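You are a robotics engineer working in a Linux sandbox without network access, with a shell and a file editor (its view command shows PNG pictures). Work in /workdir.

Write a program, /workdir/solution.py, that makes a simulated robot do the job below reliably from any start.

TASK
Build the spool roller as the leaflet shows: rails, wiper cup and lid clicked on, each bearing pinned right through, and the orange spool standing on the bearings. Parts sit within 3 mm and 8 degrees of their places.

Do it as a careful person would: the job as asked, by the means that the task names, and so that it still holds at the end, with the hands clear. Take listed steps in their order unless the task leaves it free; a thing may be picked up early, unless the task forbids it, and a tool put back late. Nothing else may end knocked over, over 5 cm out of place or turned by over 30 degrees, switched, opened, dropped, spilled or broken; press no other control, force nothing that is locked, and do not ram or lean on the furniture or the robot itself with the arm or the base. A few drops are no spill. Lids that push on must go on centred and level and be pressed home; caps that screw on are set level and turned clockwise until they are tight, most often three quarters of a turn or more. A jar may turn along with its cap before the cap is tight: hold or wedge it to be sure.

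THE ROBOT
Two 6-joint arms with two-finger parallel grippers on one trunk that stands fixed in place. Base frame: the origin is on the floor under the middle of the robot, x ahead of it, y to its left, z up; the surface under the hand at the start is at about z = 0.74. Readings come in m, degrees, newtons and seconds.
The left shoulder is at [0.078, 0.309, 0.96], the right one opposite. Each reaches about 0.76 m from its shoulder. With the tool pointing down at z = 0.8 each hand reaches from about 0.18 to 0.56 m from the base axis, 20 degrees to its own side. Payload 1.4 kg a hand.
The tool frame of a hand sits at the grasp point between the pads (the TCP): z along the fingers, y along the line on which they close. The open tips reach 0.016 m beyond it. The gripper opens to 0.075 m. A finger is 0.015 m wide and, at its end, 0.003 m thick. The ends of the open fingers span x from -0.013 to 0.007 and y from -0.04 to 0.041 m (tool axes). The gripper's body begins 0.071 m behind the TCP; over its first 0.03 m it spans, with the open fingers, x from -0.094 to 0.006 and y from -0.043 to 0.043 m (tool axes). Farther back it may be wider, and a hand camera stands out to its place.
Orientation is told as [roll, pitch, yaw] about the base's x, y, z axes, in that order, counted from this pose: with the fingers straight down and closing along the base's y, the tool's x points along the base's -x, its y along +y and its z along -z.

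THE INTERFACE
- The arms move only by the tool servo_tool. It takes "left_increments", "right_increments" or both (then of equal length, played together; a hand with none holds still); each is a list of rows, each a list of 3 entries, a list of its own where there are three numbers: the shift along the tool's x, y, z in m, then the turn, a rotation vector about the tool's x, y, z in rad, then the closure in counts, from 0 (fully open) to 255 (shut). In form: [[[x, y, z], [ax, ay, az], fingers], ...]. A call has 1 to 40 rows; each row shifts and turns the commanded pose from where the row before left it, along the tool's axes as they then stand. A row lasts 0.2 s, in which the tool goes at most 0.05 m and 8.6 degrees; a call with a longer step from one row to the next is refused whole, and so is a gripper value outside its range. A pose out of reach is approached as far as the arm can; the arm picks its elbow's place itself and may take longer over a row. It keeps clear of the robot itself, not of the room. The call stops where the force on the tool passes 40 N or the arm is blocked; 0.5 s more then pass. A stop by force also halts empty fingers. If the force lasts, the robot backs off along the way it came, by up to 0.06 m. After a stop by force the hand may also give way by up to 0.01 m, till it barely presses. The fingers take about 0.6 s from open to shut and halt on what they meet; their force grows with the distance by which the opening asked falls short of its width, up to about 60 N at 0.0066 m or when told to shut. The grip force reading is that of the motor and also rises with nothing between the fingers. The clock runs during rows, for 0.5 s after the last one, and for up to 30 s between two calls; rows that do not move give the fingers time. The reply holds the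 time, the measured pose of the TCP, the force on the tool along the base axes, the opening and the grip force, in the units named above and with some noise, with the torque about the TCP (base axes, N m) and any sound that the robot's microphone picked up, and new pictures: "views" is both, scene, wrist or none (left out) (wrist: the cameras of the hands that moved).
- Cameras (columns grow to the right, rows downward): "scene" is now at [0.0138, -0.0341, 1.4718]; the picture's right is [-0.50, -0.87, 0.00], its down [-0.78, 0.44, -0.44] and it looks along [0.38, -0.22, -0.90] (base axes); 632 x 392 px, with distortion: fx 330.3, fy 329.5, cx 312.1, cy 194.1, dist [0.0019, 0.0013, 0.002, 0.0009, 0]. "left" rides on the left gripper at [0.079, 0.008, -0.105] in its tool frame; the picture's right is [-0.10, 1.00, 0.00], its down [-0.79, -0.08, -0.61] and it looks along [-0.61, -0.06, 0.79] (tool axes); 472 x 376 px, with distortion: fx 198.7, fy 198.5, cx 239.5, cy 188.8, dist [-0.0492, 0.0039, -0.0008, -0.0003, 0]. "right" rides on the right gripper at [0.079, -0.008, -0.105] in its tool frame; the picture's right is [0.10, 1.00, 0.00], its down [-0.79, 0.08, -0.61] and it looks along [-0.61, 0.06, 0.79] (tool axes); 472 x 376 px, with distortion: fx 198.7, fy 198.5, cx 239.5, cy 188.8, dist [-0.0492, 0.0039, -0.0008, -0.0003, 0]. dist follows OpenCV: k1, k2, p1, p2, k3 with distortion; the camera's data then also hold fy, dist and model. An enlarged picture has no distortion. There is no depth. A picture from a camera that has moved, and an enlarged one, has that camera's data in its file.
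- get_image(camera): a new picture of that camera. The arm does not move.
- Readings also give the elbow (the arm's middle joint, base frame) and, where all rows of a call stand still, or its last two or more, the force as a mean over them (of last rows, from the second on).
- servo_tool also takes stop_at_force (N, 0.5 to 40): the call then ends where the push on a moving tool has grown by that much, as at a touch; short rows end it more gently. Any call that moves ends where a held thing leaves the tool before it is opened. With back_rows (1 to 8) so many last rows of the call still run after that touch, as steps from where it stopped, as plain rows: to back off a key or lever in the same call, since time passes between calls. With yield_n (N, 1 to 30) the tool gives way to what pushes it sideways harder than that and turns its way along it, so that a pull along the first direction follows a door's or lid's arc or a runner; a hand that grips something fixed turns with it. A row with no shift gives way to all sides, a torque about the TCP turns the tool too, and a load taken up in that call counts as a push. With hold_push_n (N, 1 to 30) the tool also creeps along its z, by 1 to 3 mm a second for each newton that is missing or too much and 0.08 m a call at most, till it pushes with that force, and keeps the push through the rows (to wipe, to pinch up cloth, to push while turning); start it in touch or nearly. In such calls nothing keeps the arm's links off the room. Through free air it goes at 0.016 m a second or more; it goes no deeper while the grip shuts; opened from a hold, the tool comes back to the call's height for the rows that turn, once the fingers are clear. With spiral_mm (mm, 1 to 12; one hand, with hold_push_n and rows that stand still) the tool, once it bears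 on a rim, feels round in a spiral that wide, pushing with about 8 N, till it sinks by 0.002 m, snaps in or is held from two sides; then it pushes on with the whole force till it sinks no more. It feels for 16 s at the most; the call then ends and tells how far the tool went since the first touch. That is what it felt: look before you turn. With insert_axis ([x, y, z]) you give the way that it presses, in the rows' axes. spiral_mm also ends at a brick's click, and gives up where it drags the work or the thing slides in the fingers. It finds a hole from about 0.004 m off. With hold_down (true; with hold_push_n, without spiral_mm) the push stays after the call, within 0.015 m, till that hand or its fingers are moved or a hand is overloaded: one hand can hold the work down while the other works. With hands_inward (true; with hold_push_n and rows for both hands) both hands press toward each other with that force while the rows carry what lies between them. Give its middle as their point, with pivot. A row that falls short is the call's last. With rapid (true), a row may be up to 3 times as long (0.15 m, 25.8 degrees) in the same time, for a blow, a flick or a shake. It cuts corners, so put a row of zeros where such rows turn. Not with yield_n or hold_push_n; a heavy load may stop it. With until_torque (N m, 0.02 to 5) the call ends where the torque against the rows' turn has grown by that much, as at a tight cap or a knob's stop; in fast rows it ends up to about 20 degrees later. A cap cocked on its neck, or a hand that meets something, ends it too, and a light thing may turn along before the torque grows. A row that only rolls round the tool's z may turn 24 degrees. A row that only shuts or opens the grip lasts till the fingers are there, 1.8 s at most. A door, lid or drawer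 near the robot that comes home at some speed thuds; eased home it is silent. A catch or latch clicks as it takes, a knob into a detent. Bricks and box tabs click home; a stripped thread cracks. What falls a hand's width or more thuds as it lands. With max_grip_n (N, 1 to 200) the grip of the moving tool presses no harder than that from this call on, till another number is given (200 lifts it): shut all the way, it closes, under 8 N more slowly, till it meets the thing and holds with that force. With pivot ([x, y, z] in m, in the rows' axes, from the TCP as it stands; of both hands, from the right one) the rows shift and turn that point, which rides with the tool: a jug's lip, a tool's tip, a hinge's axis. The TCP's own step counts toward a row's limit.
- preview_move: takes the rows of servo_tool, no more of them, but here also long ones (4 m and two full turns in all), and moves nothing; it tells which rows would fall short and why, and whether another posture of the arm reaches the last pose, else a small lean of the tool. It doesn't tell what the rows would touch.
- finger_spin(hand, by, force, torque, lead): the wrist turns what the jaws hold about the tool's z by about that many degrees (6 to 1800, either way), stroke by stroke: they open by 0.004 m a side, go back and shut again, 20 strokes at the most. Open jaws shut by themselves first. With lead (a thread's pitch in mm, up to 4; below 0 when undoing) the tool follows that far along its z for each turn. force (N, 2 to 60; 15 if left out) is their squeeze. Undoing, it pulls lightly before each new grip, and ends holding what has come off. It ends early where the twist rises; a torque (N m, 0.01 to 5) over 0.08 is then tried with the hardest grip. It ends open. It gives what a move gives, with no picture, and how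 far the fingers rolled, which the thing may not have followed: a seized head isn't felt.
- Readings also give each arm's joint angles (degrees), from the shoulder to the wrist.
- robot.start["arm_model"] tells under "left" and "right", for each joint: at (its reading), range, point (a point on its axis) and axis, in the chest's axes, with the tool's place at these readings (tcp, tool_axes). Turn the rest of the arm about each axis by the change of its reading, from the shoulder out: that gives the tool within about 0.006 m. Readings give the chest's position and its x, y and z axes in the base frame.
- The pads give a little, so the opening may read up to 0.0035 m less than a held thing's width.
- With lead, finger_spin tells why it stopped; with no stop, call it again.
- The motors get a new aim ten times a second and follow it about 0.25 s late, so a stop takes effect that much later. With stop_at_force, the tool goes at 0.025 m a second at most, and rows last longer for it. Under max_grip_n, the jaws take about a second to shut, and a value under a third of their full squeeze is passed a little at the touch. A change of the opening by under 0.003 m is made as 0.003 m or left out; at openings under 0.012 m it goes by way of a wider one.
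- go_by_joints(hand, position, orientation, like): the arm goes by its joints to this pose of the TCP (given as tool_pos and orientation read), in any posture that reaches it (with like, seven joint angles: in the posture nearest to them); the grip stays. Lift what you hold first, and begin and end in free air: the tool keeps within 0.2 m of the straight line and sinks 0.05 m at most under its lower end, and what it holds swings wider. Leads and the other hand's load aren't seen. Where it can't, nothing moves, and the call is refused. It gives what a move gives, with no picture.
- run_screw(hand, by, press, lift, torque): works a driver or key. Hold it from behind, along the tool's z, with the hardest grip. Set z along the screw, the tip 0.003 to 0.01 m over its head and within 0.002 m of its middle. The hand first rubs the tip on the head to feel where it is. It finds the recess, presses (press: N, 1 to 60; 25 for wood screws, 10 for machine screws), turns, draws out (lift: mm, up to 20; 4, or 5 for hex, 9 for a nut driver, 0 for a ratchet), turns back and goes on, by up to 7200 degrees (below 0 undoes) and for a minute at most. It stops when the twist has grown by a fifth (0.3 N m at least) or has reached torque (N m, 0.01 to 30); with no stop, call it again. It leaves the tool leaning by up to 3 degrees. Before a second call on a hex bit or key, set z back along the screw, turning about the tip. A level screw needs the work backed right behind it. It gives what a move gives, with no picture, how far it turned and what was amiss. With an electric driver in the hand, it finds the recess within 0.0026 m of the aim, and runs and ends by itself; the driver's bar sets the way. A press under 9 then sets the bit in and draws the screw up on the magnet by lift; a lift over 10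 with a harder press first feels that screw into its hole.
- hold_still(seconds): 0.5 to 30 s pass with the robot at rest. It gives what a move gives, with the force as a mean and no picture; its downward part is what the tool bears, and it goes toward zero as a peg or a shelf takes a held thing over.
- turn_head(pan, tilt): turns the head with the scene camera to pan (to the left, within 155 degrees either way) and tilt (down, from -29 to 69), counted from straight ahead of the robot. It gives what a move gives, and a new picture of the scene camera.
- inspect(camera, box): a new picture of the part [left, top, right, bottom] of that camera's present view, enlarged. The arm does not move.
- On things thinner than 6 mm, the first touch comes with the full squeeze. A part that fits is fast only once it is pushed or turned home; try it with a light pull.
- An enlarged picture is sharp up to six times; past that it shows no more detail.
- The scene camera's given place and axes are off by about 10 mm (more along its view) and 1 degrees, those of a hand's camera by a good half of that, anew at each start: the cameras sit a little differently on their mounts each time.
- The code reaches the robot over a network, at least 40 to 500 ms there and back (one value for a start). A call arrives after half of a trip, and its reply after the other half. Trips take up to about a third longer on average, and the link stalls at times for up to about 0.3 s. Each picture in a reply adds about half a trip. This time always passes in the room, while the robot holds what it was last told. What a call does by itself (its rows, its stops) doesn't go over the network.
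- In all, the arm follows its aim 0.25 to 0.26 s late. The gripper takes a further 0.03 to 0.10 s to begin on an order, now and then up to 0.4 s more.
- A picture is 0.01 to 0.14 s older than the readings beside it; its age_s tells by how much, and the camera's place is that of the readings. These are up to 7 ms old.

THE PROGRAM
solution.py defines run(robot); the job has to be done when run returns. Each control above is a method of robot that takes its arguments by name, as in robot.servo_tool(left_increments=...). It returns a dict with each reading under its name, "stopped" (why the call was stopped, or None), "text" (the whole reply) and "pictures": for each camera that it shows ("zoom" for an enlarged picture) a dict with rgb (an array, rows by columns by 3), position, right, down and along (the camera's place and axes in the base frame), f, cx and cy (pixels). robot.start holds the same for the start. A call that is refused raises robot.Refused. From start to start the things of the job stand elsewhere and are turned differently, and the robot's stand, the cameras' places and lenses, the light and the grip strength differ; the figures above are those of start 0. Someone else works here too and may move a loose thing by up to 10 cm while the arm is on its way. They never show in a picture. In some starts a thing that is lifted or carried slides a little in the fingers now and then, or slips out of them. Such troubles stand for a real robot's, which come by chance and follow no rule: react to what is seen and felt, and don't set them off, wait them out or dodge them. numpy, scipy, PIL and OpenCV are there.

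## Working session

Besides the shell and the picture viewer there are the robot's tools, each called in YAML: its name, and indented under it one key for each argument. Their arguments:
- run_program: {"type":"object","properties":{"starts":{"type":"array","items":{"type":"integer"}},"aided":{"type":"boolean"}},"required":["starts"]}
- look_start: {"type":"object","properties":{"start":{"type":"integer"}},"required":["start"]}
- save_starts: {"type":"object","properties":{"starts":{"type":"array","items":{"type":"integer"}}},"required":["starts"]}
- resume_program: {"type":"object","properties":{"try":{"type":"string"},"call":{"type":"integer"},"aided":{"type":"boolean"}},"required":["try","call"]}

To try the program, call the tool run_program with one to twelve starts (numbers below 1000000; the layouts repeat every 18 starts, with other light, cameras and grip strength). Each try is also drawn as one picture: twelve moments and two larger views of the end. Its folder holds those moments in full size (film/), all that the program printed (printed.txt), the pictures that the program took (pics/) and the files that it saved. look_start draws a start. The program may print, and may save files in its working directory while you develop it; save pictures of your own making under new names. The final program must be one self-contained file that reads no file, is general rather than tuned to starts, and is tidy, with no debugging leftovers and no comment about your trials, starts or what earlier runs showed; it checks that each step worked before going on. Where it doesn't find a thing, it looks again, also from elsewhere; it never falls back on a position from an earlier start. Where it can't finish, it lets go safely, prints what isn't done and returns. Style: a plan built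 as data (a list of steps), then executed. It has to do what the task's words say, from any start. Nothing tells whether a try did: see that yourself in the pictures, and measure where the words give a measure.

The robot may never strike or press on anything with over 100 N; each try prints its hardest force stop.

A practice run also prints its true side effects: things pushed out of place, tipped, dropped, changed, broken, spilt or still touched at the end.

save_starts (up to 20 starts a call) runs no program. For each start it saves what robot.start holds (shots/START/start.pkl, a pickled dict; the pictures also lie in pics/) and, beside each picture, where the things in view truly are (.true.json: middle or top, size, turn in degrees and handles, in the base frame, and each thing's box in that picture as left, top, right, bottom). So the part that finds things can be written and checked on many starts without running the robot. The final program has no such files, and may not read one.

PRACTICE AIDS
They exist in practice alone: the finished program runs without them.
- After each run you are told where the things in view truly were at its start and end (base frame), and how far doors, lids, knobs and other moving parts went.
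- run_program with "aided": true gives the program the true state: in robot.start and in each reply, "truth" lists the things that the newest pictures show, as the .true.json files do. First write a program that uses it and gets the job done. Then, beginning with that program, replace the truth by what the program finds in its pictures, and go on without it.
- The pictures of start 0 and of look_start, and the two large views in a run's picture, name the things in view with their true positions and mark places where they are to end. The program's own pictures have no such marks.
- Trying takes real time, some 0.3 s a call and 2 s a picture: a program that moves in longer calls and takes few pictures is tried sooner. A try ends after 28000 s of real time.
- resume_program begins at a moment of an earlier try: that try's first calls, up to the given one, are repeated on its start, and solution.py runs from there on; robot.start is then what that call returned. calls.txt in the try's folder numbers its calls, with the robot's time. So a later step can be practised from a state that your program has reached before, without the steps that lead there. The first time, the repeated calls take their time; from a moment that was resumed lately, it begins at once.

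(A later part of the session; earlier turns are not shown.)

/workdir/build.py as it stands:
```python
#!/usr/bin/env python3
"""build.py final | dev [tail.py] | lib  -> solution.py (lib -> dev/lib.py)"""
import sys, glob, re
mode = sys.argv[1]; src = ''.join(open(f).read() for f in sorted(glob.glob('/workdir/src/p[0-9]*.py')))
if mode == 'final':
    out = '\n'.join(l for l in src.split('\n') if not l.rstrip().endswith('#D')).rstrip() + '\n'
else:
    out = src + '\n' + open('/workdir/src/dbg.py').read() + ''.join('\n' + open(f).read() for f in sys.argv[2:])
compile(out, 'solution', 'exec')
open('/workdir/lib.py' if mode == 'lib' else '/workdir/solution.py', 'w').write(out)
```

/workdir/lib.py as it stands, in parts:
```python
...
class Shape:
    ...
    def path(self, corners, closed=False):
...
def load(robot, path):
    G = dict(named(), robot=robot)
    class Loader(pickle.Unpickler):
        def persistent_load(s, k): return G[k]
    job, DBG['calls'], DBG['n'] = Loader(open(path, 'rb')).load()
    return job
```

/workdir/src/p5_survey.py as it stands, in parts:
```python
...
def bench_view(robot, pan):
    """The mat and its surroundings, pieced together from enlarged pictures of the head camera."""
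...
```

run_program:
  starts: [180,181,182,183,184,185,186,187,188,189,190,191]

```text
start 180: the program crashed; ended at 14 s after 12 calls; force stops 0; side effects: none; picture: runs/025_start180/film.png
truly, at the start (base frame, m): ball bearing middle [0.385, 0.04, 0.758], turned 0.0 degrees; white axle pin middle [0.403, 0.11, 0.759], turned 0.0 degrees; ball bearing middle [0.449, 0.04, 0.758], turned 0.0 degrees; white axle pin middle [0.451, 0.11, 0.759], turned 180.0 degrees; ball bearing middle [0.513, 0.04, 0.758], turned 0.0 degrees; white axle pin middle [0.499, 0.11, 0.759], turned 180.0 degrees; ball bearing middle [0.577, 0.04, 0.758], turned 0.0 degrees; white axle pin middle [0.547, 0.11, 0.759], turned 0.0 degrees; yellow felt plug middle [0.287, 0.056, 0.753], turned 147.0 degrees; orange filament spool middle [0.495, -0.35, 0.816], turned -85.0 degrees; blue rail middle [0.417, -0.205, 0.758], turned -95.0 degrees; blue rail middle [0.486, -0.28, 0.758], turned -68.0 degrees; green wiper cup middle [0.329, -0.106, 0.754], turned -105.0 degrees; green wiper lid middle [0.303, -0.193, 0.752], turned -178.0 degrees; blue whistle middle [0.407, 0.363, 0.748], turned -10.0 degrees; white toy box right lid wing middle [0.388, 0.557, 0.741], turned to 0.0 degrees (shut 90.0, open 0.0)
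truly, at the end (base frame, m): ball bearing middle [0.385, 0.04, 0.758], turned 0.0 degrees; white axle pin middle [0.403, 0.11, 0.759], turned 0.0 degrees; ball bearing middle [0.449, 0.04, 0.758], turned 0.0 degrees; white axle pin middle [0.451, 0.11, 0.759], turned 180.0 degrees; ball bearing middle [0.513, 0.04, 0.758], turned 0.0 degrees; white axle pin middle [0.499, 0.11, 0.759], turned 180.0 degrees; ball bearing middle [0.577, 0.04, 0.758], turned 0.0 degrees; white axle pin middle [0.547, 0.11, 0.759], turned 0.0 degrees; yellow felt plug middle [0.287, 0.056, 0.753], turned 147.0 degrees; orange filament spool middle [0.495, -0.35, 0.816], turned -85.0 degrees; blue rail middle [0.417, -0.205, 0.758], turned -95.0 degrees; blue rail middle [0.486, -0.28, 0.758], turned -68.0 degrees; green wiper cup middle [0.329, -0.106, 0.754], turned -105.0 degrees; green wiper lid middle [0.303, -0.193, 0.752], turned -178.0 degrees; blue whistle middle [0.407, 0.363, 0.748], turned -10.0 degrees; white toy box right lid wing middle [0.388, 0.557, 0.741], turned to 0.0 degrees (shut 90.0, open 0.0)
truly, parts that move: white toy box right lid wing turns from 90 (shut) to 0 (open) degrees: 0 at the start, 0 to 0 on the way, 0 at the end
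Traceback (most recent call last):
  File "solution.py", line 1104, in run
    pickle.dump(dict(over=r['pictures']['scene'],rgb=v.rgb,f=v.f,centre=v.centre,T=v.T,truth=r['truth'],start_truth=robot.start['truth']),open('survey.pkl','wb'))
                                                                                             ~^^^^^^^^^
KeyError: 'truth'

start 181: the program crashed; ended at 17 s after 12 calls; force stops 0; side effects: none; picture: runs/025_start181/film.png
truly, at the start (base frame, m): ball bearing middle [0.385, 0.09, 0.758], turned 0.0 degrees; white axle pin middle [0.403, 0.161, 0.759], turned 0.0 degrees; ball bearing middle [0.449, 0.09, 0.758], turned 0.0 degrees; white axle pin middle [0.451, 0.161, 0.759], turned 180.0 degrees; ball bearing middle [0.513, 0.09, 0.758], turned 0.0 degrees; white axle pin middle [0.499, 0.161, 0.759], turned 180.0 degrees; ball bearing middle [0.577, 0.09, 0.758], turned 0.0 degrees; white axle pin middle [0.547, 0.161, 0.759], turned 0.0 degrees; yellow felt plug middle [0.31, -0.06, 0.753], turned 156.0 degrees; orange filament spool middle [0.495, -0.3, 0.816], turned -85.0 degrees; blue rail middle [0.437, -0.137, 0.758], turned -89.0 degrees; blue rail middle [0.523, -0.221, 0.758], turned -119.0 degrees; green wiper cup middle [0.306, 0.064, 0.754], turned -14.0 degrees; green wiper lid middle [0.292, -0.133, 0.752], turned -29.0 degrees; white toy box right lid wing middle [0.387, 0.607, 0.741], turned to 0.0 degrees (shut 90.0, open 0.0); blue whistle middle [0.407, 0.413, 0.748], turned -10.0 degrees
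truly, at the end (base frame, m): ball bearing middle [0.385, 0.09, 0.758], turned 0.0 degrees; white axle pin middle [0.403, 0.161, 0.759], turned 0.0 degrees; ball bearing middle [0.449, 0.09, 0.758], turned 0.0 degrees; white axle pin middle [0.451, 0.161, 0.759], turned 180.0 degrees; ball bearing middle [0.513, 0.09, 0.758], turned 0.0 degrees; white axle pin middle [0.499, 0.161, 0.759], turned 180.0 degrees; ball bearing middle [0.577, 0.09, 0.758], turned 0.0 degrees; white axle pin middle [0.547, 0.161, 0.759], turned 0.0 degrees; yellow felt plug middle [0.31, -0.06, 0.753], turned 156.0 degrees; orange filament spool middle [0.495, -0.3, 0.816], turned -85.0 degrees; blue rail middle [0.437, -0.137, 0.758], turned -89.0 degrees; blue rail middle [0.523, -0.221, 0.758], turned -119.0 degrees; green wiper cup middle [0.306, 0.064, 0.754], turned -14.0 degrees; green wiper lid middle [0.292, -0.133, 0.752], turned -29.0 degrees; blue whistle middle [0.407, 0.413, 0.748], turned -10.0 degrees; white toy box right lid wing middle [0.387, 0.607, 0.741], turned to 0.0 degrees (shut 90.0, open 0.0)
truly, parts that move: white toy box right lid wing turns from 90 (shut) to 0 (open) degrees: 0 at the start, 0 to 0 on the way, 0 at the end
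Traceback (most recent call last):
  File "solution.py", line 1104, in run
    pickle.dump(dict(over=r['pictures']['scene'],rgb=v.rgb,f=v.f,centre=v.centre,T=v.T,truth=r['truth'],start_truth=robot.start['truth']),open('survey.pkl','wb'))
                                                                                             ~^^^^^^^^^
KeyError: 'truth'

start 182: the program crashed; ended at 16 s after 12 calls; force stops 0; side effects: none; picture: runs/025_start182/film.png
truly, at the start (base frame, m): ball bearing middle [0.435, 0.09, 0.758], turned 0.0 degrees; white axle pin middle [0.453, 0.16, 0.759], turned 0.0 degrees; ball bearing middle [0.499, 0.09, 0.758], turned 0.0 degrees; white axle pin middle [0.501, 0.16, 0.759], turned 180.0 degrees; ball bearing middle [0.563, 0.09, 0.758], turned 0.0 degrees; white axle pin middle [0.549, 0.16, 0.759], turned 180.0 degrees; ball bearing middle [0.627, 0.09, 0.758], turned 0.0 degrees; white axle pin middle [0.597, 0.16, 0.759], turned 0.0 degrees; yellow felt plug middle [0.621, 0.031, 0.753], turned 33.0 degrees; orange filament spool middle [0.545, -0.3, 0.816], turned -85.0 degrees; blue rail middle [0.454, -0.135, 0.758], turned -99.0 degrees; blue rail middle [0.578, -0.233, 0.758], turned -98.0 degrees; green wiper cup middle [0.38, -0.031, 0.754], turned -29.0 degrees; green wiper lid middle [0.348, -0.174, 0.752], turned 180.0 degrees; roller base middle [0.532, -0.06, 0.75], turned -90.0 degrees; blue whistle middle [0.457, 0.413, 0.748], turned -10.0 degrees
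truly, at the end (base frame, m): ball bearing middle [0.435, 0.09, 0.758], turned 0.0 degrees; white axle pin middle [0.453, 0.16, 0.759], turned 0.0 degrees; ball bearing middle [0.499, 0.09, 0.758], turned 0.0 degrees; white axle pin middle [0.501, 0.16, 0.759], turned 180.0 degrees; ball bearing middle [0.563, 0.09, 0.758], turned 0.0 degrees; white axle pin middle [0.549, 0.16, 0.759], turned 180.0 degrees; ball bearing middle [0.627, 0.09, 0.758], turned 0.0 degrees; white axle pin middle [0.597, 0.16, 0.759], turned 0.0 degrees; yellow felt plug middle [0.621, 0.031, 0.753], turned 33.0 degrees; orange filament spool middle [0.545, -0.3, 0.816], turned -85.0 degrees; blue rail middle [0.454, -0.135, 0.758], turned -99.0 degrees; blue rail middle [0.578, -0.233, 0.758], turned -98.0 degrees; green wiper cup middle [0.38, -0.031, 0.754], turned -29.0 degrees; green wiper lid middle [0.348, -0.174, 0.752], turned 180.0 degrees; blue whistle middle [0.457, 0.413, 0.748], turned -10.0 degrees; white toy box right lid wing middle [0.438, 0.607, 0.741], turned to 0.0 degrees (shut 90.0, open 0.0)
truly, parts that move: white toy box right lid wing turns from 90 (shut) to 0 (open) degrees: 0 at the start, 0 to 0 on the way, 0 at the end
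Traceback (most recent call last):
  File "solution.py", line 1104, in run
    pickle.dump(dict(over=r['pictures']['scene'],rgb=v.rgb,f=v.f,centre=v.centre,T=v.T,truth=r['truth'],start_truth=robot.start['truth']),open('survey.pkl','wb'))
                                                                                             ~^^^^^^^^^
KeyError: 'truth'

start 183: the program crashed; ended at 17 s after 12 calls; force stops 0; side effects: none; picture: runs/025_start183/film.png
truly, at the start (base frame, m): ball bearing middle [0.435, 0.09, 0.758], turned 0.0 degrees; white axle pin middle [0.453, 0.16, 0.759], turned 0.0 degrees; ball bearing middle [0.499, 0.09, 0.758], turned 0.0 degrees; white axle pin middle [0.501, 0.16, 0.759], turned 180.0 degrees; ball bearing middle [0.563, 0.09, 0.758], turned 0.0 degrees; white axle pin middle [0.549, 0.16, 0.759], turned 180.0 degrees; ball bearing middle [0.627, 0.09, 0.758], turned 0.0 degrees; white axle pin middle [0.597, 0.16, 0.759], turned 0.0 degrees; yellow felt plug middle [0.369, -0.111, 0.753], turned 140.0 degrees; orange filament spool middle [0.545, -0.3, 0.816], turned -85.0 degrees; blue rail middle [0.488, -0.133, 0.758], turned -96.0 degrees; blue rail middle [0.465, -0.209, 0.758], turned -110.0 degrees; green wiper cup middle [0.339, 0.054, 0.754], turned 82.0 degrees; green wiper lid middle [0.427, 0.007, 0.752], turned 1.0 degrees; blue whistle middle [0.457, 0.413, 0.748], turned -10.0 degrees; white toy box right lid wing middle [0.438, 0.607, 0.741], turned to 0.0 degrees (shut 90.0, open 0.0)
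truly, at the end (base frame, m): ball bearing middle [0.435, 0.09, 0.758], turned 0.0 degrees; white axle pin middle [0.453, 0.16, 0.759], turned 0.0 degrees; ball bearing middle [0.499, 0.09, 0.758], turned 0.0 degrees; white axle pin middle [0.501, 0.16, 0.759], turned 180.0 degrees; ball bearing middle [0.563, 0.09, 0.758], turned 0.0 degrees; white axle pin middle [0.549, 0.16, 0.759], turned 180.0 degrees; ball bearing middle [0.627, 0.09, 0.758], turned 0.0 degrees; white axle pin middle [0.597, 0.16, 0.759], turned 0.0 degrees; yellow felt plug middle [0.369, -0.111, 0.753], turned 140.0 degrees; orange filament spool middle [0.545, -0.3, 0.816], turned -85.0 degrees; blue rail middle [0.488, -0.133, 0.758], turned -96.0 degrees; blue rail middle [0.465, -0.209, 0.758], turned -110.0 degrees; green wiper cup middle [0.339, 0.054, 0.754], turned 82.0 degrees; green wiper lid middle [0.427, 0.007, 0.752], turned 1.0 degrees; blue whistle middle [0.457, 0.413, 0.748], turned -10.0 degrees; white toy box right lid wing middle [0.438, 0.607, 0.741], turned to 0.0 degrees (shut 90.0, open 0.0)
truly, parts that move: white toy box right lid wing turns from 90 (shut) to 0 (open) degrees: 0 at the start, 0 to 0 on the way, 0 at the end
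Traceback (most recent call last):
  File "solution.py", line 1104, in run
    pickle.dump(dict(over=r['pictures']['scene'],rgb=v.rgb,f=v.f,centre=v.centre,T=v.T,truth=r['truth'],start_truth=robot.start['truth']),open('survey.pkl','wb'))
                                                                                             ~^^^^^^^^^
KeyError: 'truth'

start 184: the program crashed; ended at 16 s after 12 calls; force stops 0; side effects: none; picture: runs/025_start184/film.png
truly, at the start (base frame, m): ball bearing middle [0.435, 0.19, 0.758], turned 0.0 degrees; white axle pin middle [0.453, 0.26, 0.759], turned 0.0 degrees; ball bearing middle [0.499, 0.19, 0.758], turned 0.0 degrees; white axle pin middle [0.501, 0.26, 0.759], turned 180.0 degrees; ball bearing middle [0.563, 0.19, 0.758], turned 0.0 degrees; white axle pin middle [0.549, 0.26, 0.759], turned 180.0 degrees; ball bearing middle [0.627, 0.19, 0.758], turned 0.0 degrees; white axle pin middle [0.597, 0.26, 0.759], turned 0.0 degrees; yellow felt plug middle [0.378, 0.146, 0.753], turned -63.0 degrees; orange filament spool middle [0.545, -0.2, 0.816], turned -85.0 degrees; blue rail middle [0.55, -0.042, 0.758], turned -73.0 degrees; blue rail middle [0.497, -0.131, 0.758], turned -76.0 degrees; green wiper cup middle [0.392, 0.244, 0.754], turned -120.0 degrees; green wiper lid middle [0.384, -0.008, 0.752], turned -90.0 degrees; roller base middle [0.532, 0.04, 0.75], turned -90.0 degrees; blue whistle middle [0.457, 0.513, 0.748], turned -10.0 degrees
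truly, at the end (base frame, m): ball bearing middle [0.435, 0.19, 0.758], turned 0.0 degrees; white axle pin middle [0.453, 0.26, 0.759], turned 0.0 degrees; ball bearing middle [0.499, 0.19, 0.758], turned 0.0 degrees; white axle pin middle [0.501, 0.26, 0.759], turned 180.0 degrees; ball bearing middle [0.563, 0.19, 0.758], turned 0.0 degrees; white axle pin middle [0.549, 0.26, 0.759], turned 180.0 degrees; ball bearing middle [0.627, 0.19, 0.758], turned 0.0 degrees; white axle pin middle [0.597, 0.26, 0.759], turned 0.0 degrees; yellow felt plug middle [0.378, 0.146, 0.753], turned -63.0 degrees; orange filament spool middle [0.545, -0.2, 0.816], turned -85.0 degrees; blue rail middle [0.55, -0.042, 0.758], turned -73.0 degrees; blue rail middle [0.497, -0.131, 0.758], turned -76.0 degrees; green wiper cup middle [0.392, 0.244, 0.754], turned -120.0 degrees; green wiper lid middle [0.384, -0.008, 0.752], turned -90.0 degrees; blue whistle middle [0.457, 0.513, 0.748], turned -10.0 degrees; yellow boat middle [0.567, 0.52, 0.75], turned 8.0 degrees
Traceback (most recent call last):
  File "solution.py", line 1104, in run
    pickle.dump(dict(over=r['pictures']['scene'],rgb=v.rgb,f=v.f,centre=v.centre,T=v.T,truth=r['truth'],start_truth=robot.start['truth']),open('survey.pkl','wb'))
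                                                                                             ~^^^^^^^^^
KeyError: 'truth'

start 185: the program crashed; ended at 20 s after 12 calls; force stops 0; side effects: none; picture: runs/025_start185/film.png
truly, at the start (base frame, m): ball bearing middle [0.285, 0.14, 0.758], turned 0.0 degrees; white axle pin middle [0.303, 0.21, 0.759], turned 0.0 degrees; ball bearing middle [0.349, 0.14, 0.758], turned 0.0 degrees; white axle pin middle [0.351, 0.21, 0.759], turned 180.0 degrees; ball bearing middle [0.413, 0.14, 0.758], turned 0.0 degrees; white axle pin middle [0.399, 0.21, 0.759], turned 180.0 degrees; ball bearing middle [0.477, 0.14, 0.758], turned 0.0 degrees; white axle pin middle [0.447, 0.21, 0.759], turned 0.0 degrees; yellow felt plug middle [0.442, 0.271, 0.753], turned -69.0 degrees; orange filament spool middle [0.395, -0.25, 0.816], turned -85.0 degrees; blue rail middle [0.375, -0.108, 0.758], turned -97.0 degrees; blue rail middle [0.287, -0.175, 0.758], turned -107.0 degrees; green wiper cup middle [0.232, 0.207, 0.754], turned 17.0 degrees; green wiper lid middle [0.195, -0.059, 0.752], turned -1.0 degrees; roller base middle [0.382, -0.01, 0.75], turned -90.0 degrees; yellow boat middle [0.417, 0.47, 0.75], turned 8.0 degrees
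truly, at the end (base frame, m): ball bearing middle [0.285, 0.14, 0.758], turned 0.0 degrees; white axle pin middle [0.303, 0.21, 0.759], turned 0.0 degrees; ball bearing middle [0.349, 0.14, 0.758], turned 0.0 degrees; white axle pin middle [0.351, 0.21, 0.759], turned 180.0 degrees; ball bearing middle [0.413, 0.14, 0.758], turned 0.0 degrees; white axle pin middle [0.399, 0.21, 0.759], turned 180.0 degrees; ball bearing middle [0.477, 0.14, 0.758], turned 0.0 degrees; white axle pin middle [0.447, 0.21, 0.759], turned 0.0 degrees; yellow felt plug middle [0.442, 0.271, 0.753], turned -69.0 degrees; orange filament spool middle [0.395, -0.25, 0.816], turned -85.0 degrees; blue rail middle [0.375, -0.108, 0.758], turned -97.0 degrees; blue rail middle [0.287, -0.175, 0.758], turned -107.0 degrees; green wiper cup middle [0.232, 0.207, 0.754], turned 17.0 degrees; green wiper lid middle [0.195, -0.059, 0.752], turned -1.0 degrees; blue whistle middle [0.307, 0.463, 0.748], turned -10.0 degrees; yellow boat middle [0.417, 0.47, 0.75], turned 8.0 degrees
Traceback (most recent call last):
  File "solution.py", line 1104, in run
    pickle.dump(dict(over=r['pictures']['scene'],rgb=v.rgb,f=v.f,centre=v.centre,T=v.T,truth=r['truth'],start_truth=robot.start['truth']),open('survey.pkl','wb'))
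                                                                                             ~^^^^^^^^^
KeyError: 'truth'

start 186: the program crashed; ended at 19 s after 12 calls; force stops 0; side effects: none; picture: runs/025_start186/film.png
truly, at the start (base frame, m): ball bearing middle [0.385, 0.04, 0.758], turned 0.0 degrees; white axle pin middle [0.403, 0.11, 0.759], turned 0.0 degrees; ball bearing middle [0.449, 0.04, 0.758], turned 0.0 degrees; white axle pin middle [0.451, 0.11, 0.759], turned 180.0 degrees; ball bearing middle [0.513, 0.04, 0.758], turned 0.0 degrees; white axle pin middle [0.499, 0.11, 0.759], turned 180.0 degrees; ball bearing middle [0.577, 0.04, 0.758], turned 0.0 degrees; white axle pin middle [0.547, 0.11, 0.759], turned 0.0 degrees; yellow felt plug middle [0.584, -0.024, 0.753], turned 133.0 degrees; orange filament spool middle [0.495, -0.35, 0.816], turned -85.0 degrees; blue rail middle [0.393, -0.194, 0.758], turned -95.0 degrees; blue rail middle [0.46, -0.272, 0.758], turned -74.0 degrees; green wiper cup middle [0.288, 0.056, 0.754], turned 55.0 degrees; green wiper lid middle [0.355, -0.077, 0.752], turned -58.0 degrees; roller base middle [0.482, -0.11, 0.75], turned -90.0 degrees; blue whistle middle [0.407, 0.363, 0.748], turned -10.0 degrees
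truly, at the end (base frame, m): ball bearing middle [0.385, 0.04, 0.758], turned 0.0 degrees; white axle pin middle [0.403, 0.11, 0.759], turned 0.0 degrees; ball bearing middle [0.449, 0.04, 0.758], turned 0.0 degrees; white axle pin middle [0.451, 0.11, 0.759], turned 180.0 degrees; ball bearing middle [0.513, 0.04, 0.758], turned 0.0 degrees; white axle pin middle [0.499, 0.11, 0.759], turned 180.0 degrees; ball bearing middle [0.577, 0.04, 0.758], turned 0.0 degrees; white axle pin middle [0.547, 0.11, 0.759], turned 0.0 degrees; yellow felt plug middle [0.584, -0.024, 0.753], turned 133.0 degrees; orange filament spool middle [0.495, -0.35, 0.816], turned -85.0 degrees; blue rail middle [0.393, -0.194, 0.758], turned -95.0 degrees; blue rail middle [0.46, -0.272, 0.758], turned -74.0 degrees; green wiper cup middle [0.288, 0.056, 0.754], turned 55.0 degrees; green wiper lid middle [0.355, -0.077, 0.752], turned -58.0 degrees; blue whistle middle [0.407, 0.363, 0.748], turned -10.0 degrees; white toy box right lid wing middle [0.388, 0.557, 0.741], turned to 0.0 degrees (shut 90.0, open 0.0)
truly, parts that move: white toy box right lid wing turns from 90 (shut) to 0 (open) degrees: 0 at the start, 0 to 0 on the way, 0 at the end
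Traceback (most recent call last):
  File "solution.py", line 1104, in run
    pickle.dump(dict(over=r['pictures']['scene'],rgb=v.rgb,f=v.f,centre=v.centre,T=v.T,truth=r['truth'],start_truth=robot.start['truth']),open('survey.pkl','wb'))
                                                                                             ~^^^^^^^^^
KeyError: 'truth'

start 187: the program crashed; ended at 25 s after 13 calls; force stops 0; side effects: none; picture: runs/025_start187/film.png
truly, at the start (base frame, m): ball bearing middle [0.435, 0.19, 0.758], turned 0.0 degrees; white axle pin middle [0.453, 0.26, 0.759], turned 0.0 degrees; ball bearing middle [0.499, 0.19, 0.758], turned 0.0 degrees; white axle pin middle [0.501, 0.26, 0.759], turned 180.0 degrees; ball bearing middle [0.563, 0.19, 0.758], turned 0.0 degrees; white axle pin middle [0.549, 0.26, 0.759], turned 180.0 degrees; ball bearing middle [0.627, 0.19, 0.758], turned 0.0 degrees; white axle pin middle [0.597, 0.26, 0.759], turned 0.0 degrees; yellow felt plug middle [0.39, 0.031, 0.753], turned -112.0 degrees; orange filament spool middle [0.545, -0.2, 0.816], turned -85.0 degrees; blue rail middle [0.427, -0.056, 0.758], turned -100.0 degrees; blue rail middle [0.588, -0.06, 0.758], turned -88.0 degrees; green wiper cup middle [0.456, 0.132, 0.754], turned 102.0 degrees; green wiper lid middle [0.391, 0.147, 0.752], turned -22.0 degrees; roller base middle [0.532, 0.04, 0.75], turned -90.0 degrees; blue whistle middle [0.457, 0.513, 0.748], turned -10.0 degrees
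truly, at the end (base frame, m): ball bearing middle [0.435, 0.19, 0.758], turned 0.0 degrees; white axle pin middle [0.453, 0.26, 0.759], turned 0.0 degrees; ball bearing middle [0.499, 0.19, 0.758], turned 0.0 degrees; white axle pin middle [0.501, 0.26, 0.759], turned 180.0 degrees; ball bearing middle [0.563, 0.19, 0.758], turned 0.0 degrees; white axle pin middle [0.549, 0.26, 0.759], turned 180.0 degrees; ball bearing middle [0.627, 0.19, 0.758], turned 0.0 degrees; white axle pin middle [0.597, 0.26, 0.759], turned 0.0 degrees; yellow felt plug middle [0.39, 0.031, 0.753], turned -112.0 degrees; orange filament spool middle [0.545, -0.2, 0.816], turned -85.0 degrees; blue rail middle [0.427, -0.056, 0.758], turned -100.0 degrees; blue rail middle [0.588, -0.06, 0.758], turned -88.0 degrees; green wiper cup middle [0.456, 0.132, 0.754], turned 102.0 degrees; green wiper lid middle [0.391, 0.147, 0.752], turned -22.0 degrees; blue whistle middle [0.457, 0.513, 0.748], turned -10.0 degrees; yellow boat middle [0.567, 0.52, 0.75], turned 8.0 degrees
Traceback (most recent call last):
  File "solution.py", line 1104, in run
    pickle.dump(dict(over=r['pictures']['scene'],rgb=v.rgb,f=v.f,centre=v.centre,T=v.T,truth=r['truth'],start_truth=robot.start['truth']),open('survey.pkl','wb'))
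                                                                                             ~^^^^^^^^^
KeyError: 'truth'

start 188: the program crashed; ended at 13 s after 12 calls; force stops 0; side effects: none; picture: runs/025_start188/film.png
truly, at the start (base frame, m): ball bearing middle [0.335, 0.14, 0.758], turned 0.0 degrees; white axle pin middle [0.353, 0.211, 0.759], turned 0.0 degrees; ball bearing middle [0.399, 0.14, 0.758], turned 0.0 degrees; white axle pin middle [0.401, 0.211, 0.759], turned 180.0 degrees; ball bearing middle [0.463, 0.14, 0.758], turned 0.0 degrees; white axle pin middle [0.449, 0.211, 0.759], turned 180.0 degrees; ball bearing middle [0.527, 0.14, 0.758], turned 0.0 degrees; white axle pin middle [0.497, 0.211, 0.759], turned 0.0 degrees; yellow felt plug middle [0.368, 0.337, 0.753], turned -152.0 degrees; orange filament spool middle [0.445, -0.25, 0.816], turned -85.0 degrees; blue rail middle [0.392, -0.076, 0.758], turned -86.0 degrees; blue rail middle [0.369, -0.164, 0.758], turned -121.0 degrees; green wiper cup middle [0.27, 0.038, 0.754], turned 143.0 degrees; green wiper lid middle [0.264, -0.121, 0.752], turned 132.0 degrees; roller base middle [0.432, -0.01, 0.75], turned -90.0 degrees; blue whistle middle [0.357, 0.463, 0.748], turned -10.0 degrees
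truly, at the end (base frame, m): ball bearing middle [0.335, 0.14, 0.758], turned 0.0 degrees; white axle pin middle [0.353, 0.211, 0.759], turned 0.0 degrees; ball bearing middle [0.399, 0.14, 0.758], turned 0.0 degrees; white axle pin middle [0.401, 0.211, 0.759], turned 180.0 degrees; ball bearing middle [0.463, 0.14, 0.758], turned 0.0 degrees; white axle pin middle [0.449, 0.211, 0.759], turned 180.0 degrees; ball bearing middle [0.527, 0.14, 0.758], turned 0.0 degrees; white axle pin middle [0.497, 0.211, 0.759], turned 0.0 degrees; yellow felt plug middle [0.368, 0.337, 0.753], turned -152.0 degrees; orange filament spool middle [0.445, -0.25, 0.816], turned -85.0 degrees; blue rail middle [0.392, -0.076, 0.758], turned -86.0 degrees; blue rail middle [0.369, -0.164, 0.758], turned -121.0 degrees; green wiper cup middle [0.27, 0.038, 0.754], turned 143.0 degrees; green wiper lid middle [0.264, -0.121, 0.752], turned 132.0 degrees; blue whistle middle [0.357, 0.463, 0.748], turned -10.0 degrees; yellow boat middle [0.466, 0.47, 0.75], turned 8.0 degrees
Traceback (most recent call last):
  File "solution.py", line 1104, in run
    pickle.dump(dict(over=r['pictures']['scene'],rgb=v.rgb,f=v.f,centre=v.centre,T=v.T,truth=r['truth'],start_truth=robot.start['truth']),open('survey.pkl','wb'))
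                                                                                             ~^^^^^^^^^
KeyError: 'truth'

start 189: the program crashed; ended at 25 s after 13 calls; force stops 0; side effects: none; picture: runs/025_start189/film.png
truly, at the start (base frame, m): ball bearing middle [0.335, 0.19, 0.758], turned 0.0 degrees; white axle pin middle [0.353, 0.26, 0.759], turned 0.0 degrees; ball bearing middle [0.399, 0.19, 0.758], turned 0.0 degrees; white axle pin middle [0.401, 0.26, 0.759], turned 180.0 degrees; ball bearing middle [0.463, 0.19, 0.758], turned 0.0 degrees; white axle pin middle [0.449, 0.26, 0.759], turned 180.0 degrees; ball bearing middle [0.527, 0.19, 0.758], turned 0.0 degrees; white axle pin middle [0.497, 0.26, 0.759], turned 0.0 degrees; yellow felt plug middle [0.451, 0.116, 0.753], turned 53.0 degrees; orange filament spool middle [0.445, -0.2, 0.816], turned -85.0 degrees; blue rail middle [0.424, -0.062, 0.758], turned -87.0 degrees; blue rail middle [0.424, -0.12, 0.758], turned -104.0 degrees; green wiper cup middle [0.269, 0.132, 0.754], turned 158.0 degrees; green wiper lid middle [0.256, -0.128, 0.752], turned 15.0 degrees; roller base middle [0.432, 0.04, 0.75], turned -90.0 degrees; blue whistle middle [0.357, 0.513, 0.748], turned -10.0 degrees
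truly, at the end (base frame, m): ball bearing middle [0.335, 0.19, 0.758], turned 0.0 degrees; white axle pin middle [0.353, 0.26, 0.759], turned 0.0 degrees; ball bearing middle [0.399, 0.19, 0.758], turned 0.0 degrees; white axle pin middle [0.401, 0.26, 0.759], turned 180.0 degrees; ball bearing middle [0.463, 0.19, 0.758], turned 0.0 degrees; white axle pin middle [0.449, 0.26, 0.759], turned 180.0 degrees; ball bearing middle [0.527, 0.19, 0.758], turned 0.0 degrees; white axle pin middle [0.497, 0.26, 0.759], turned 0.0 degrees; yellow felt plug middle [0.451, 0.116, 0.753], turned 53.0 degrees; orange filament spool middle [0.445, -0.2, 0.816], turned -85.0 degrees; blue rail middle [0.424, -0.062, 0.758], turned -87.0 degrees; blue rail middle [0.424, -0.12, 0.758], turned -104.0 degrees; green wiper cup middle [0.269, 0.132, 0.754], turned 158.0 degrees; green wiper lid middle [0.256, -0.128, 0.752], turned 15.0 degrees; blue whistle middle [0.357, 0.513, 0.748], turned -10.0 degrees; yellow boat middle [0.467, 0.52, 0.75], turned 8.0 degrees
Traceback (most recent call last):
  File "solution.py", line 1104, in run
    pickle.dump(dict(over=r['pictures']['scene'],rgb=v.rgb,f=v.f,centre=v.centre,T=v.T,truth=r['truth'],start_truth=robot.start['truth']),open('survey.pkl','wb'))
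                                                                                             ~^^^^^^^^^
KeyError: 'truth'

start 190: the program crashed; ended at 16 s after 12 calls; force stops 0; side effects: none; picture: runs/025_start190/film.png
truly, at the start (base frame, m): ball bearing middle [0.435, 0.09, 0.758], turned 0.0 degrees; white axle pin middle [0.453, 0.16, 0.759], turned 0.0 degrees; ball bearing middle [0.499, 0.09, 0.758], turned 0.0 degrees; white axle pin middle [0.501, 0.16, 0.759], turned 180.0 degrees; ball bearing middle [0.563, 0.09, 0.758], turned 0.0 degrees; white axle pin middle [0.549, 0.16, 0.759], turned 180.0 degrees; ball bearing middle [0.627, 0.09, 0.758], turned 0.0 degrees; white axle pin middle [0.597, 0.16, 0.759], turned 0.0 degrees; yellow felt plug middle [0.396, -0.22, 0.753], turned 106.0 degrees; orange filament spool middle [0.545, -0.3, 0.816], turned -85.0 degrees; blue rail middle [0.46, -0.149, 0.75], turned 72.0 degrees; blue rail middle [0.533, -0.236, 0.758], turned -95.0 degrees; green wiper cup middle [0.436, 0.035, 0.754], turned -105.0 degrees; green wiper lid middle [0.333, -0.091, 0.752], turned 36.0 degrees; blue whistle middle [0.457, 0.413, 0.748], turned -10.0 degrees; roller base middle [0.532, -0.06, 0.75], turned -90.0 degrees
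truly, at the end (base frame, m): ball bearing middle [0.435, 0.09, 0.758], turned 0.0 degrees; white axle pin middle [0.453, 0.16, 0.759], turned 0.0 degrees; ball bearing middle [0.499, 0.09, 0.758], turned 0.0 degrees; white axle pin middle [0.501, 0.16, 0.759], turned 180.0 degrees; ball bearing middle [0.563, 0.09, 0.758], turned 0.0 degrees; white axle pin middle [0.549, 0.16, 0.759], turned 180.0 degrees; ball bearing middle [0.627, 0.09, 0.758], turned 0.0 degrees; white axle pin middle [0.597, 0.16, 0.759], turned 0.0 degrees; yellow felt plug middle [0.396, -0.22, 0.753], turned 106.0 degrees; orange filament spool middle [0.545, -0.3, 0.816], turned -85.0 degrees; blue rail middle [0.46, -0.149, 0.75], turned 72.0 degrees; blue rail middle [0.533, -0.236, 0.758], turned -95.0 degrees; green wiper cup middle [0.436, 0.035, 0.754], turned -105.0 degrees; green wiper lid middle [0.333, -0.091, 0.752], turned 36.0 degrees; blue whistle middle [0.457, 0.413, 0.748], turned -10.0 degrees; white toy box right lid wing middle [0.438, 0.607, 0.741], turned to 0.0 degrees (shut 90.0, open 0.0)
truly, parts that move: white toy box right lid wing turns from 90 (shut) to 0 (open) degrees: 0 at the start, 0 to 0 on the way, 0 at the end
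Traceback (most recent call last):
  File "solution.py", line 1104, in run
    pickle.dump(dict(over=r['pictures']['scene'],rgb=v.rgb,f=v.f,centre=v.centre,T=v.T,truth=r['truth'],start_truth=robot.start['truth']),open('survey.pkl','wb'))
                                                                                             ~^^^^^^^^^
KeyError: 'truth'

start 191: the program crashed; ended at 17 s after 12 calls; force stops 0; side effects: none; picture: runs/025_start191/film.png
truly, at the start (base frame, m): ball bearing middle [0.285, 0.09, 0.758], turned 0.0 degrees; white axle pin middle [0.303, 0.16, 0.759], turned 0.0 degrees; ball bearing middle [0.349, 0.09, 0.758], turned 0.0 degrees; white axle pin middle [0.351, 0.16, 0.759], turned 180.0 degrees; ball bearing middle [0.413, 0.09, 0.758], turned 0.0 degrees; white axle pin middle [0.399, 0.16, 0.759], turned 180.0 degrees; ball bearing middle [0.477, 0.09, 0.758], turned 0.0 degrees; white axle pin middle [0.447, 0.16, 0.759], turned 0.0 degrees; yellow felt plug middle [0.459, 0.058, 0.753], turned 3.0 degrees; orange filament spool middle [0.395, -0.3, 0.816], turned -85.0 degrees; blue rail middle [0.414, -0.149, 0.758], turned -73.0 degrees; blue rail middle [0.269, -0.155, 0.758], turned -77.0 degrees; green wiper cup middle [0.261, 0.015, 0.754], turned -27.0 degrees; green wiper lid middle [0.195, -0.026, 0.752], turned -36.0 degrees; roller base middle [0.382, -0.06, 0.75], turned -90.0 degrees; blue whistle middle [0.307, 0.413, 0.748], turned -10.0 degrees
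truly, at the end (base frame, m): ball bearing middle [0.285, 0.09, 0.758], turned 0.0 degrees; white axle pin middle [0.303, 0.16, 0.759], turned 0.0 degrees; ball bearing middle [0.349, 0.09, 0.758], turned 0.0 degrees; white axle pin middle [0.351, 0.16, 0.759], turned 180.0 degrees; ball bearing middle [0.413, 0.09, 0.758], turned 0.0 degrees; white axle pin middle [0.399, 0.16, 0.759], turned 180.0 degrees; ball bearing middle [0.477, 0.09, 0.758], turned 0.0 degrees; white axle pin middle [0.447, 0.16, 0.759], turned 0.0 degrees; yellow felt plug middle [0.459, 0.058, 0.753], turned 3.0 degrees; orange filament spool middle [0.395, -0.3, 0.816], turned -85.0 degrees; blue rail middle [0.414, -0.149, 0.758], turned -73.0 degrees; blue rail middle [0.269, -0.155, 0.758], turned -77.0 degrees; green wiper cup middle [0.261, 0.015, 0.754], turned -27.0 degrees; green wiper lid middle [0.195, -0.026, 0.752], turned -36.0 degrees; blue whistle middle [0.307, 0.413, 0.748], turned -10.0 degrees; yellow boat middle [0.417, 0.42, 0.75], turned 8.0 degrees
Traceback (most recent call last):
  File "solution.py", line 1104, in run
    pickle.dump(dict(over=r['pictures']['scene'],rgb=v.rgb,f=v.f,centre=v.centre,T=v.T,truth=r['truth'],start_truth=robot.start['truth']),open('survey.pkl','wb'))
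                                                                                             ~^^^^^^^^^
KeyError: 'truth'
```

```bash
cd /workdir && ls runs/025_start180/pics && cat runs/025_start180/pics/*6_zoom.json | head -c 700; cat > dev/data.py <<'E'
import sys,json,glob,re; sys.path.insert(0,'/workdir')
from lib import *
BASES={}
for ks,b in {(0,6):(.482,-.11),(1,):(.482,-.06),(2,3,10):(.532,-.06),(4,7,13):(.532,.04),(5,):(.382,-.01),(8,):(.432,-.01),(9,14,16):(.432,.04),(11,):(.382,-.06),(12,15,17):(.482,-.01)}.items():
    for k in ks: BASES[k]=b
def pic(f):
    d=json.load(open(f[:-4]+'.json')); d={k:(np.array(v) if isinstance(v,list) else v) for k,v in d.items()}
    d['rgb']=cv2.imread(f)[...,::-1].copy(); return d
class Replay:
    def __init__(s,folder): s.files=[f for f in sorted(glob.glob(folder+'/pics/*.png')) if '000_' not in f]
    def turn_head(s,**k): return dict(pictures=dict(scene=pic(s.files.pop(0))))
    def inspect(s,**k): return dict(pictures=dict(zoom=pic(s.files.pop(0))))
def truth(layout):
    out={}
    for f in glob.glob('/workdir/shots/%d/pics/*.true.json'%layout):
        for t in json.load(open(f))['things']: out[(t['name'],tuple(t['centre']))]=t
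    if not any('roller base' in k[0] for k in out): out['b']=dict(name='roller base',centre=[*BASES[layout],.75],yaw=-90,tilt=0)
    return list(out.values())
FOLDERS=sorted(glob.glob('/workdir/runs/025_*'))
def layout(folder): return int(folder.split('start')[1])%18
E
python3 build.py lib; python3 - <<'E'
import sys; sys.path.insert(0,'/workdir/dev')
from data import *
ims=[]
for f in FOLDERS:
    v=bench_view(Replay(f),0); print(f,v.size,v.f,len(truth(layout(f))))
    ims.append(cv2.resize(v.rgb[...,::-1],(600,330),interpolation=cv2.INTER_AREA))
cv2.imwrite('/tmp/m.png',np.vstack([np.hstack(ims[k:k+3]) for k in range(0,12,3)]))
E
```

```text
000_left.json
000_left.png
000_right.json
000_right.png
000_scene.json
000_scene.png
006_scene.json
006_scene.png
007_zoom.json
007_zoom.png
008_zoom.json
008_zoom.png
009_zoom.json
009_zoom.png
010_zoom.json
010_zoom.png
011_zoom.json
011_zoom.png
012_zoom.json
012_zoom.png
013_scene.json
013_scene.png
/workdir/runs/025_start180 [1692  649] 1250.0 16
/workdir/runs/025_start181 [1632  627] 1250.0 17
/workdir/runs/025_start182 [1566  580] 1250.0 16
/workdir/runs/025_start183 [1577  594] 1250.0 16
/workdir/runs/025_start184 [1573  587] 1250.0 16
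/workdir/runs/025_start185 [1785  715] 1250.0 16
/workdir/runs/025_start186 [1663  643] 1250.0 16
/workdir/runs/025_start187 [1595  601] 1250.0 16
/workdir/runs/025_start188 [1670  650] 1250.0 16
/workdir/runs/025_start189 [1712  665] 1250.0 16
/workdir/runs/025_start190 [1564  586] 1250.0 16
/workdir/runs/025_start191 [1773  709] 1250.0 16cat: 'runs/025_start180/pics/*6_zoom.json': No such file or directory
```

View /tmp/m.png

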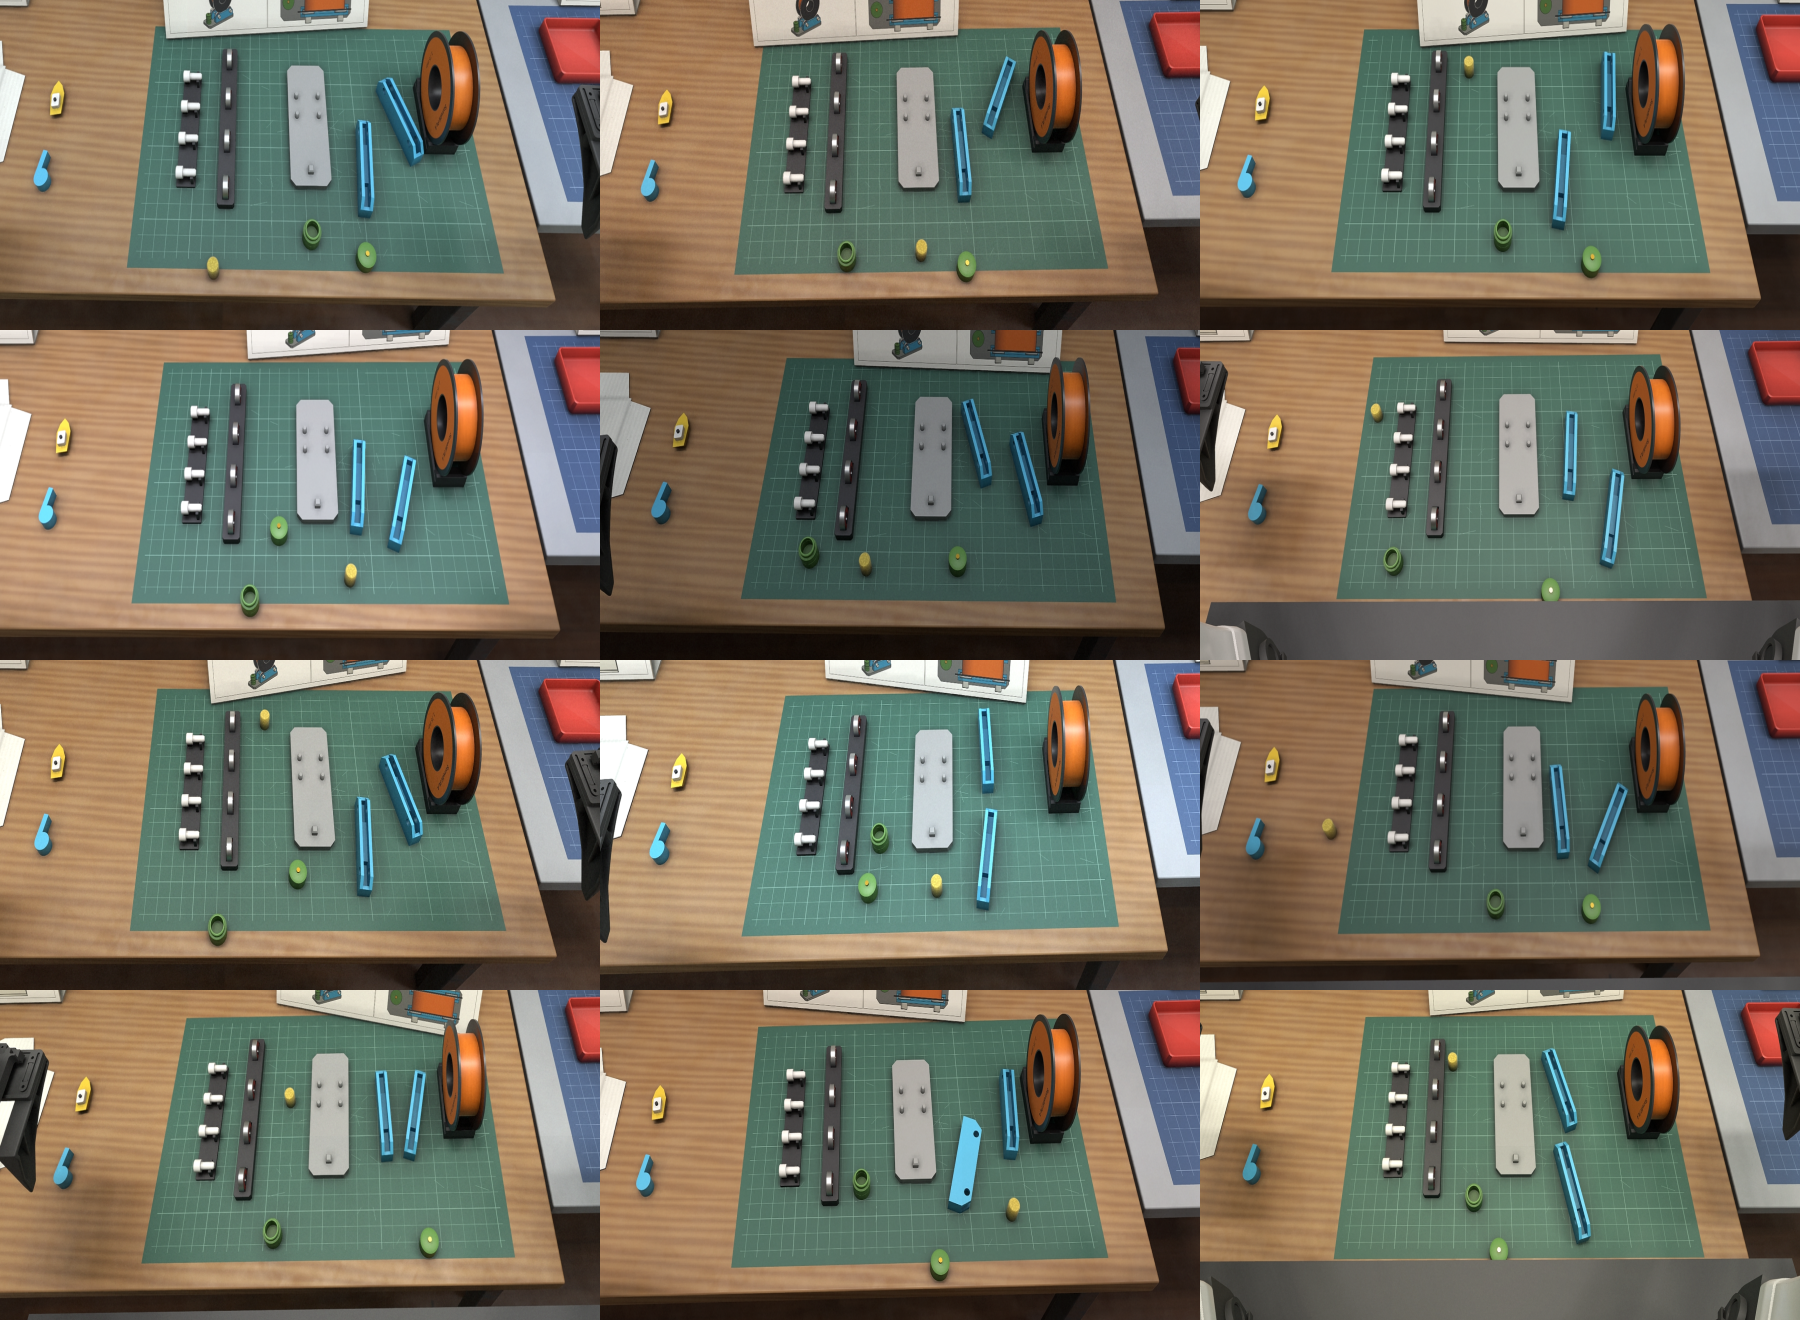

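```bash
cd /workdir && python3 - <<'E'
import sys; sys.path.insert(0,'/workdir/dev')
from data import *
a=bench_view(Replay(FOLDERS[2]),0); b=bench_view(Replay(FOLDERS[4]),0)
A=cv2.resize(a.rgb[0:420,440:1300,::-1],None,fx=1.8,fy=1.8,interpolation=cv2.INTER_CUBIC)
cv2.imwrite('/tmp/m.png',A)
E
ls runs/023_start14/v runs/020_start14/v | head -70 | tr '\n' ' '
```

```text
runs/020_start14/v: 001.pkl 001.png 002.pkl 002.png 003.pkl 003.png 004.pkl 004.png 005.pkl 005.png 006.pkl 006.png 007.pkl 007.png 008.pkl 008.png 009.pkl 009.png 010.pkl 010.png 011.pkl 011.png 012.pkl 012.png 013.pkl 013.png 014.pkl 014.png 015.pkl 015.png 016.pkl 016.png 017.pkl 017.png 018.pkl 018.png 019.pkl 019.png 020.pkl 020.png 021.pkl 021.png 022.pkl 022.png 023.pkl 023.png 024.pkl 024.png 025.pkl 025.png 026.pkl 026.png 027.pkl 027.png 028.pkl 028.png 029.pkl 029.png 030.pkl 030.png 031.pkl 031.png 032.pkl 032.png 033.pkl 033.png 034.pkl 034.png 035.pkl 
```

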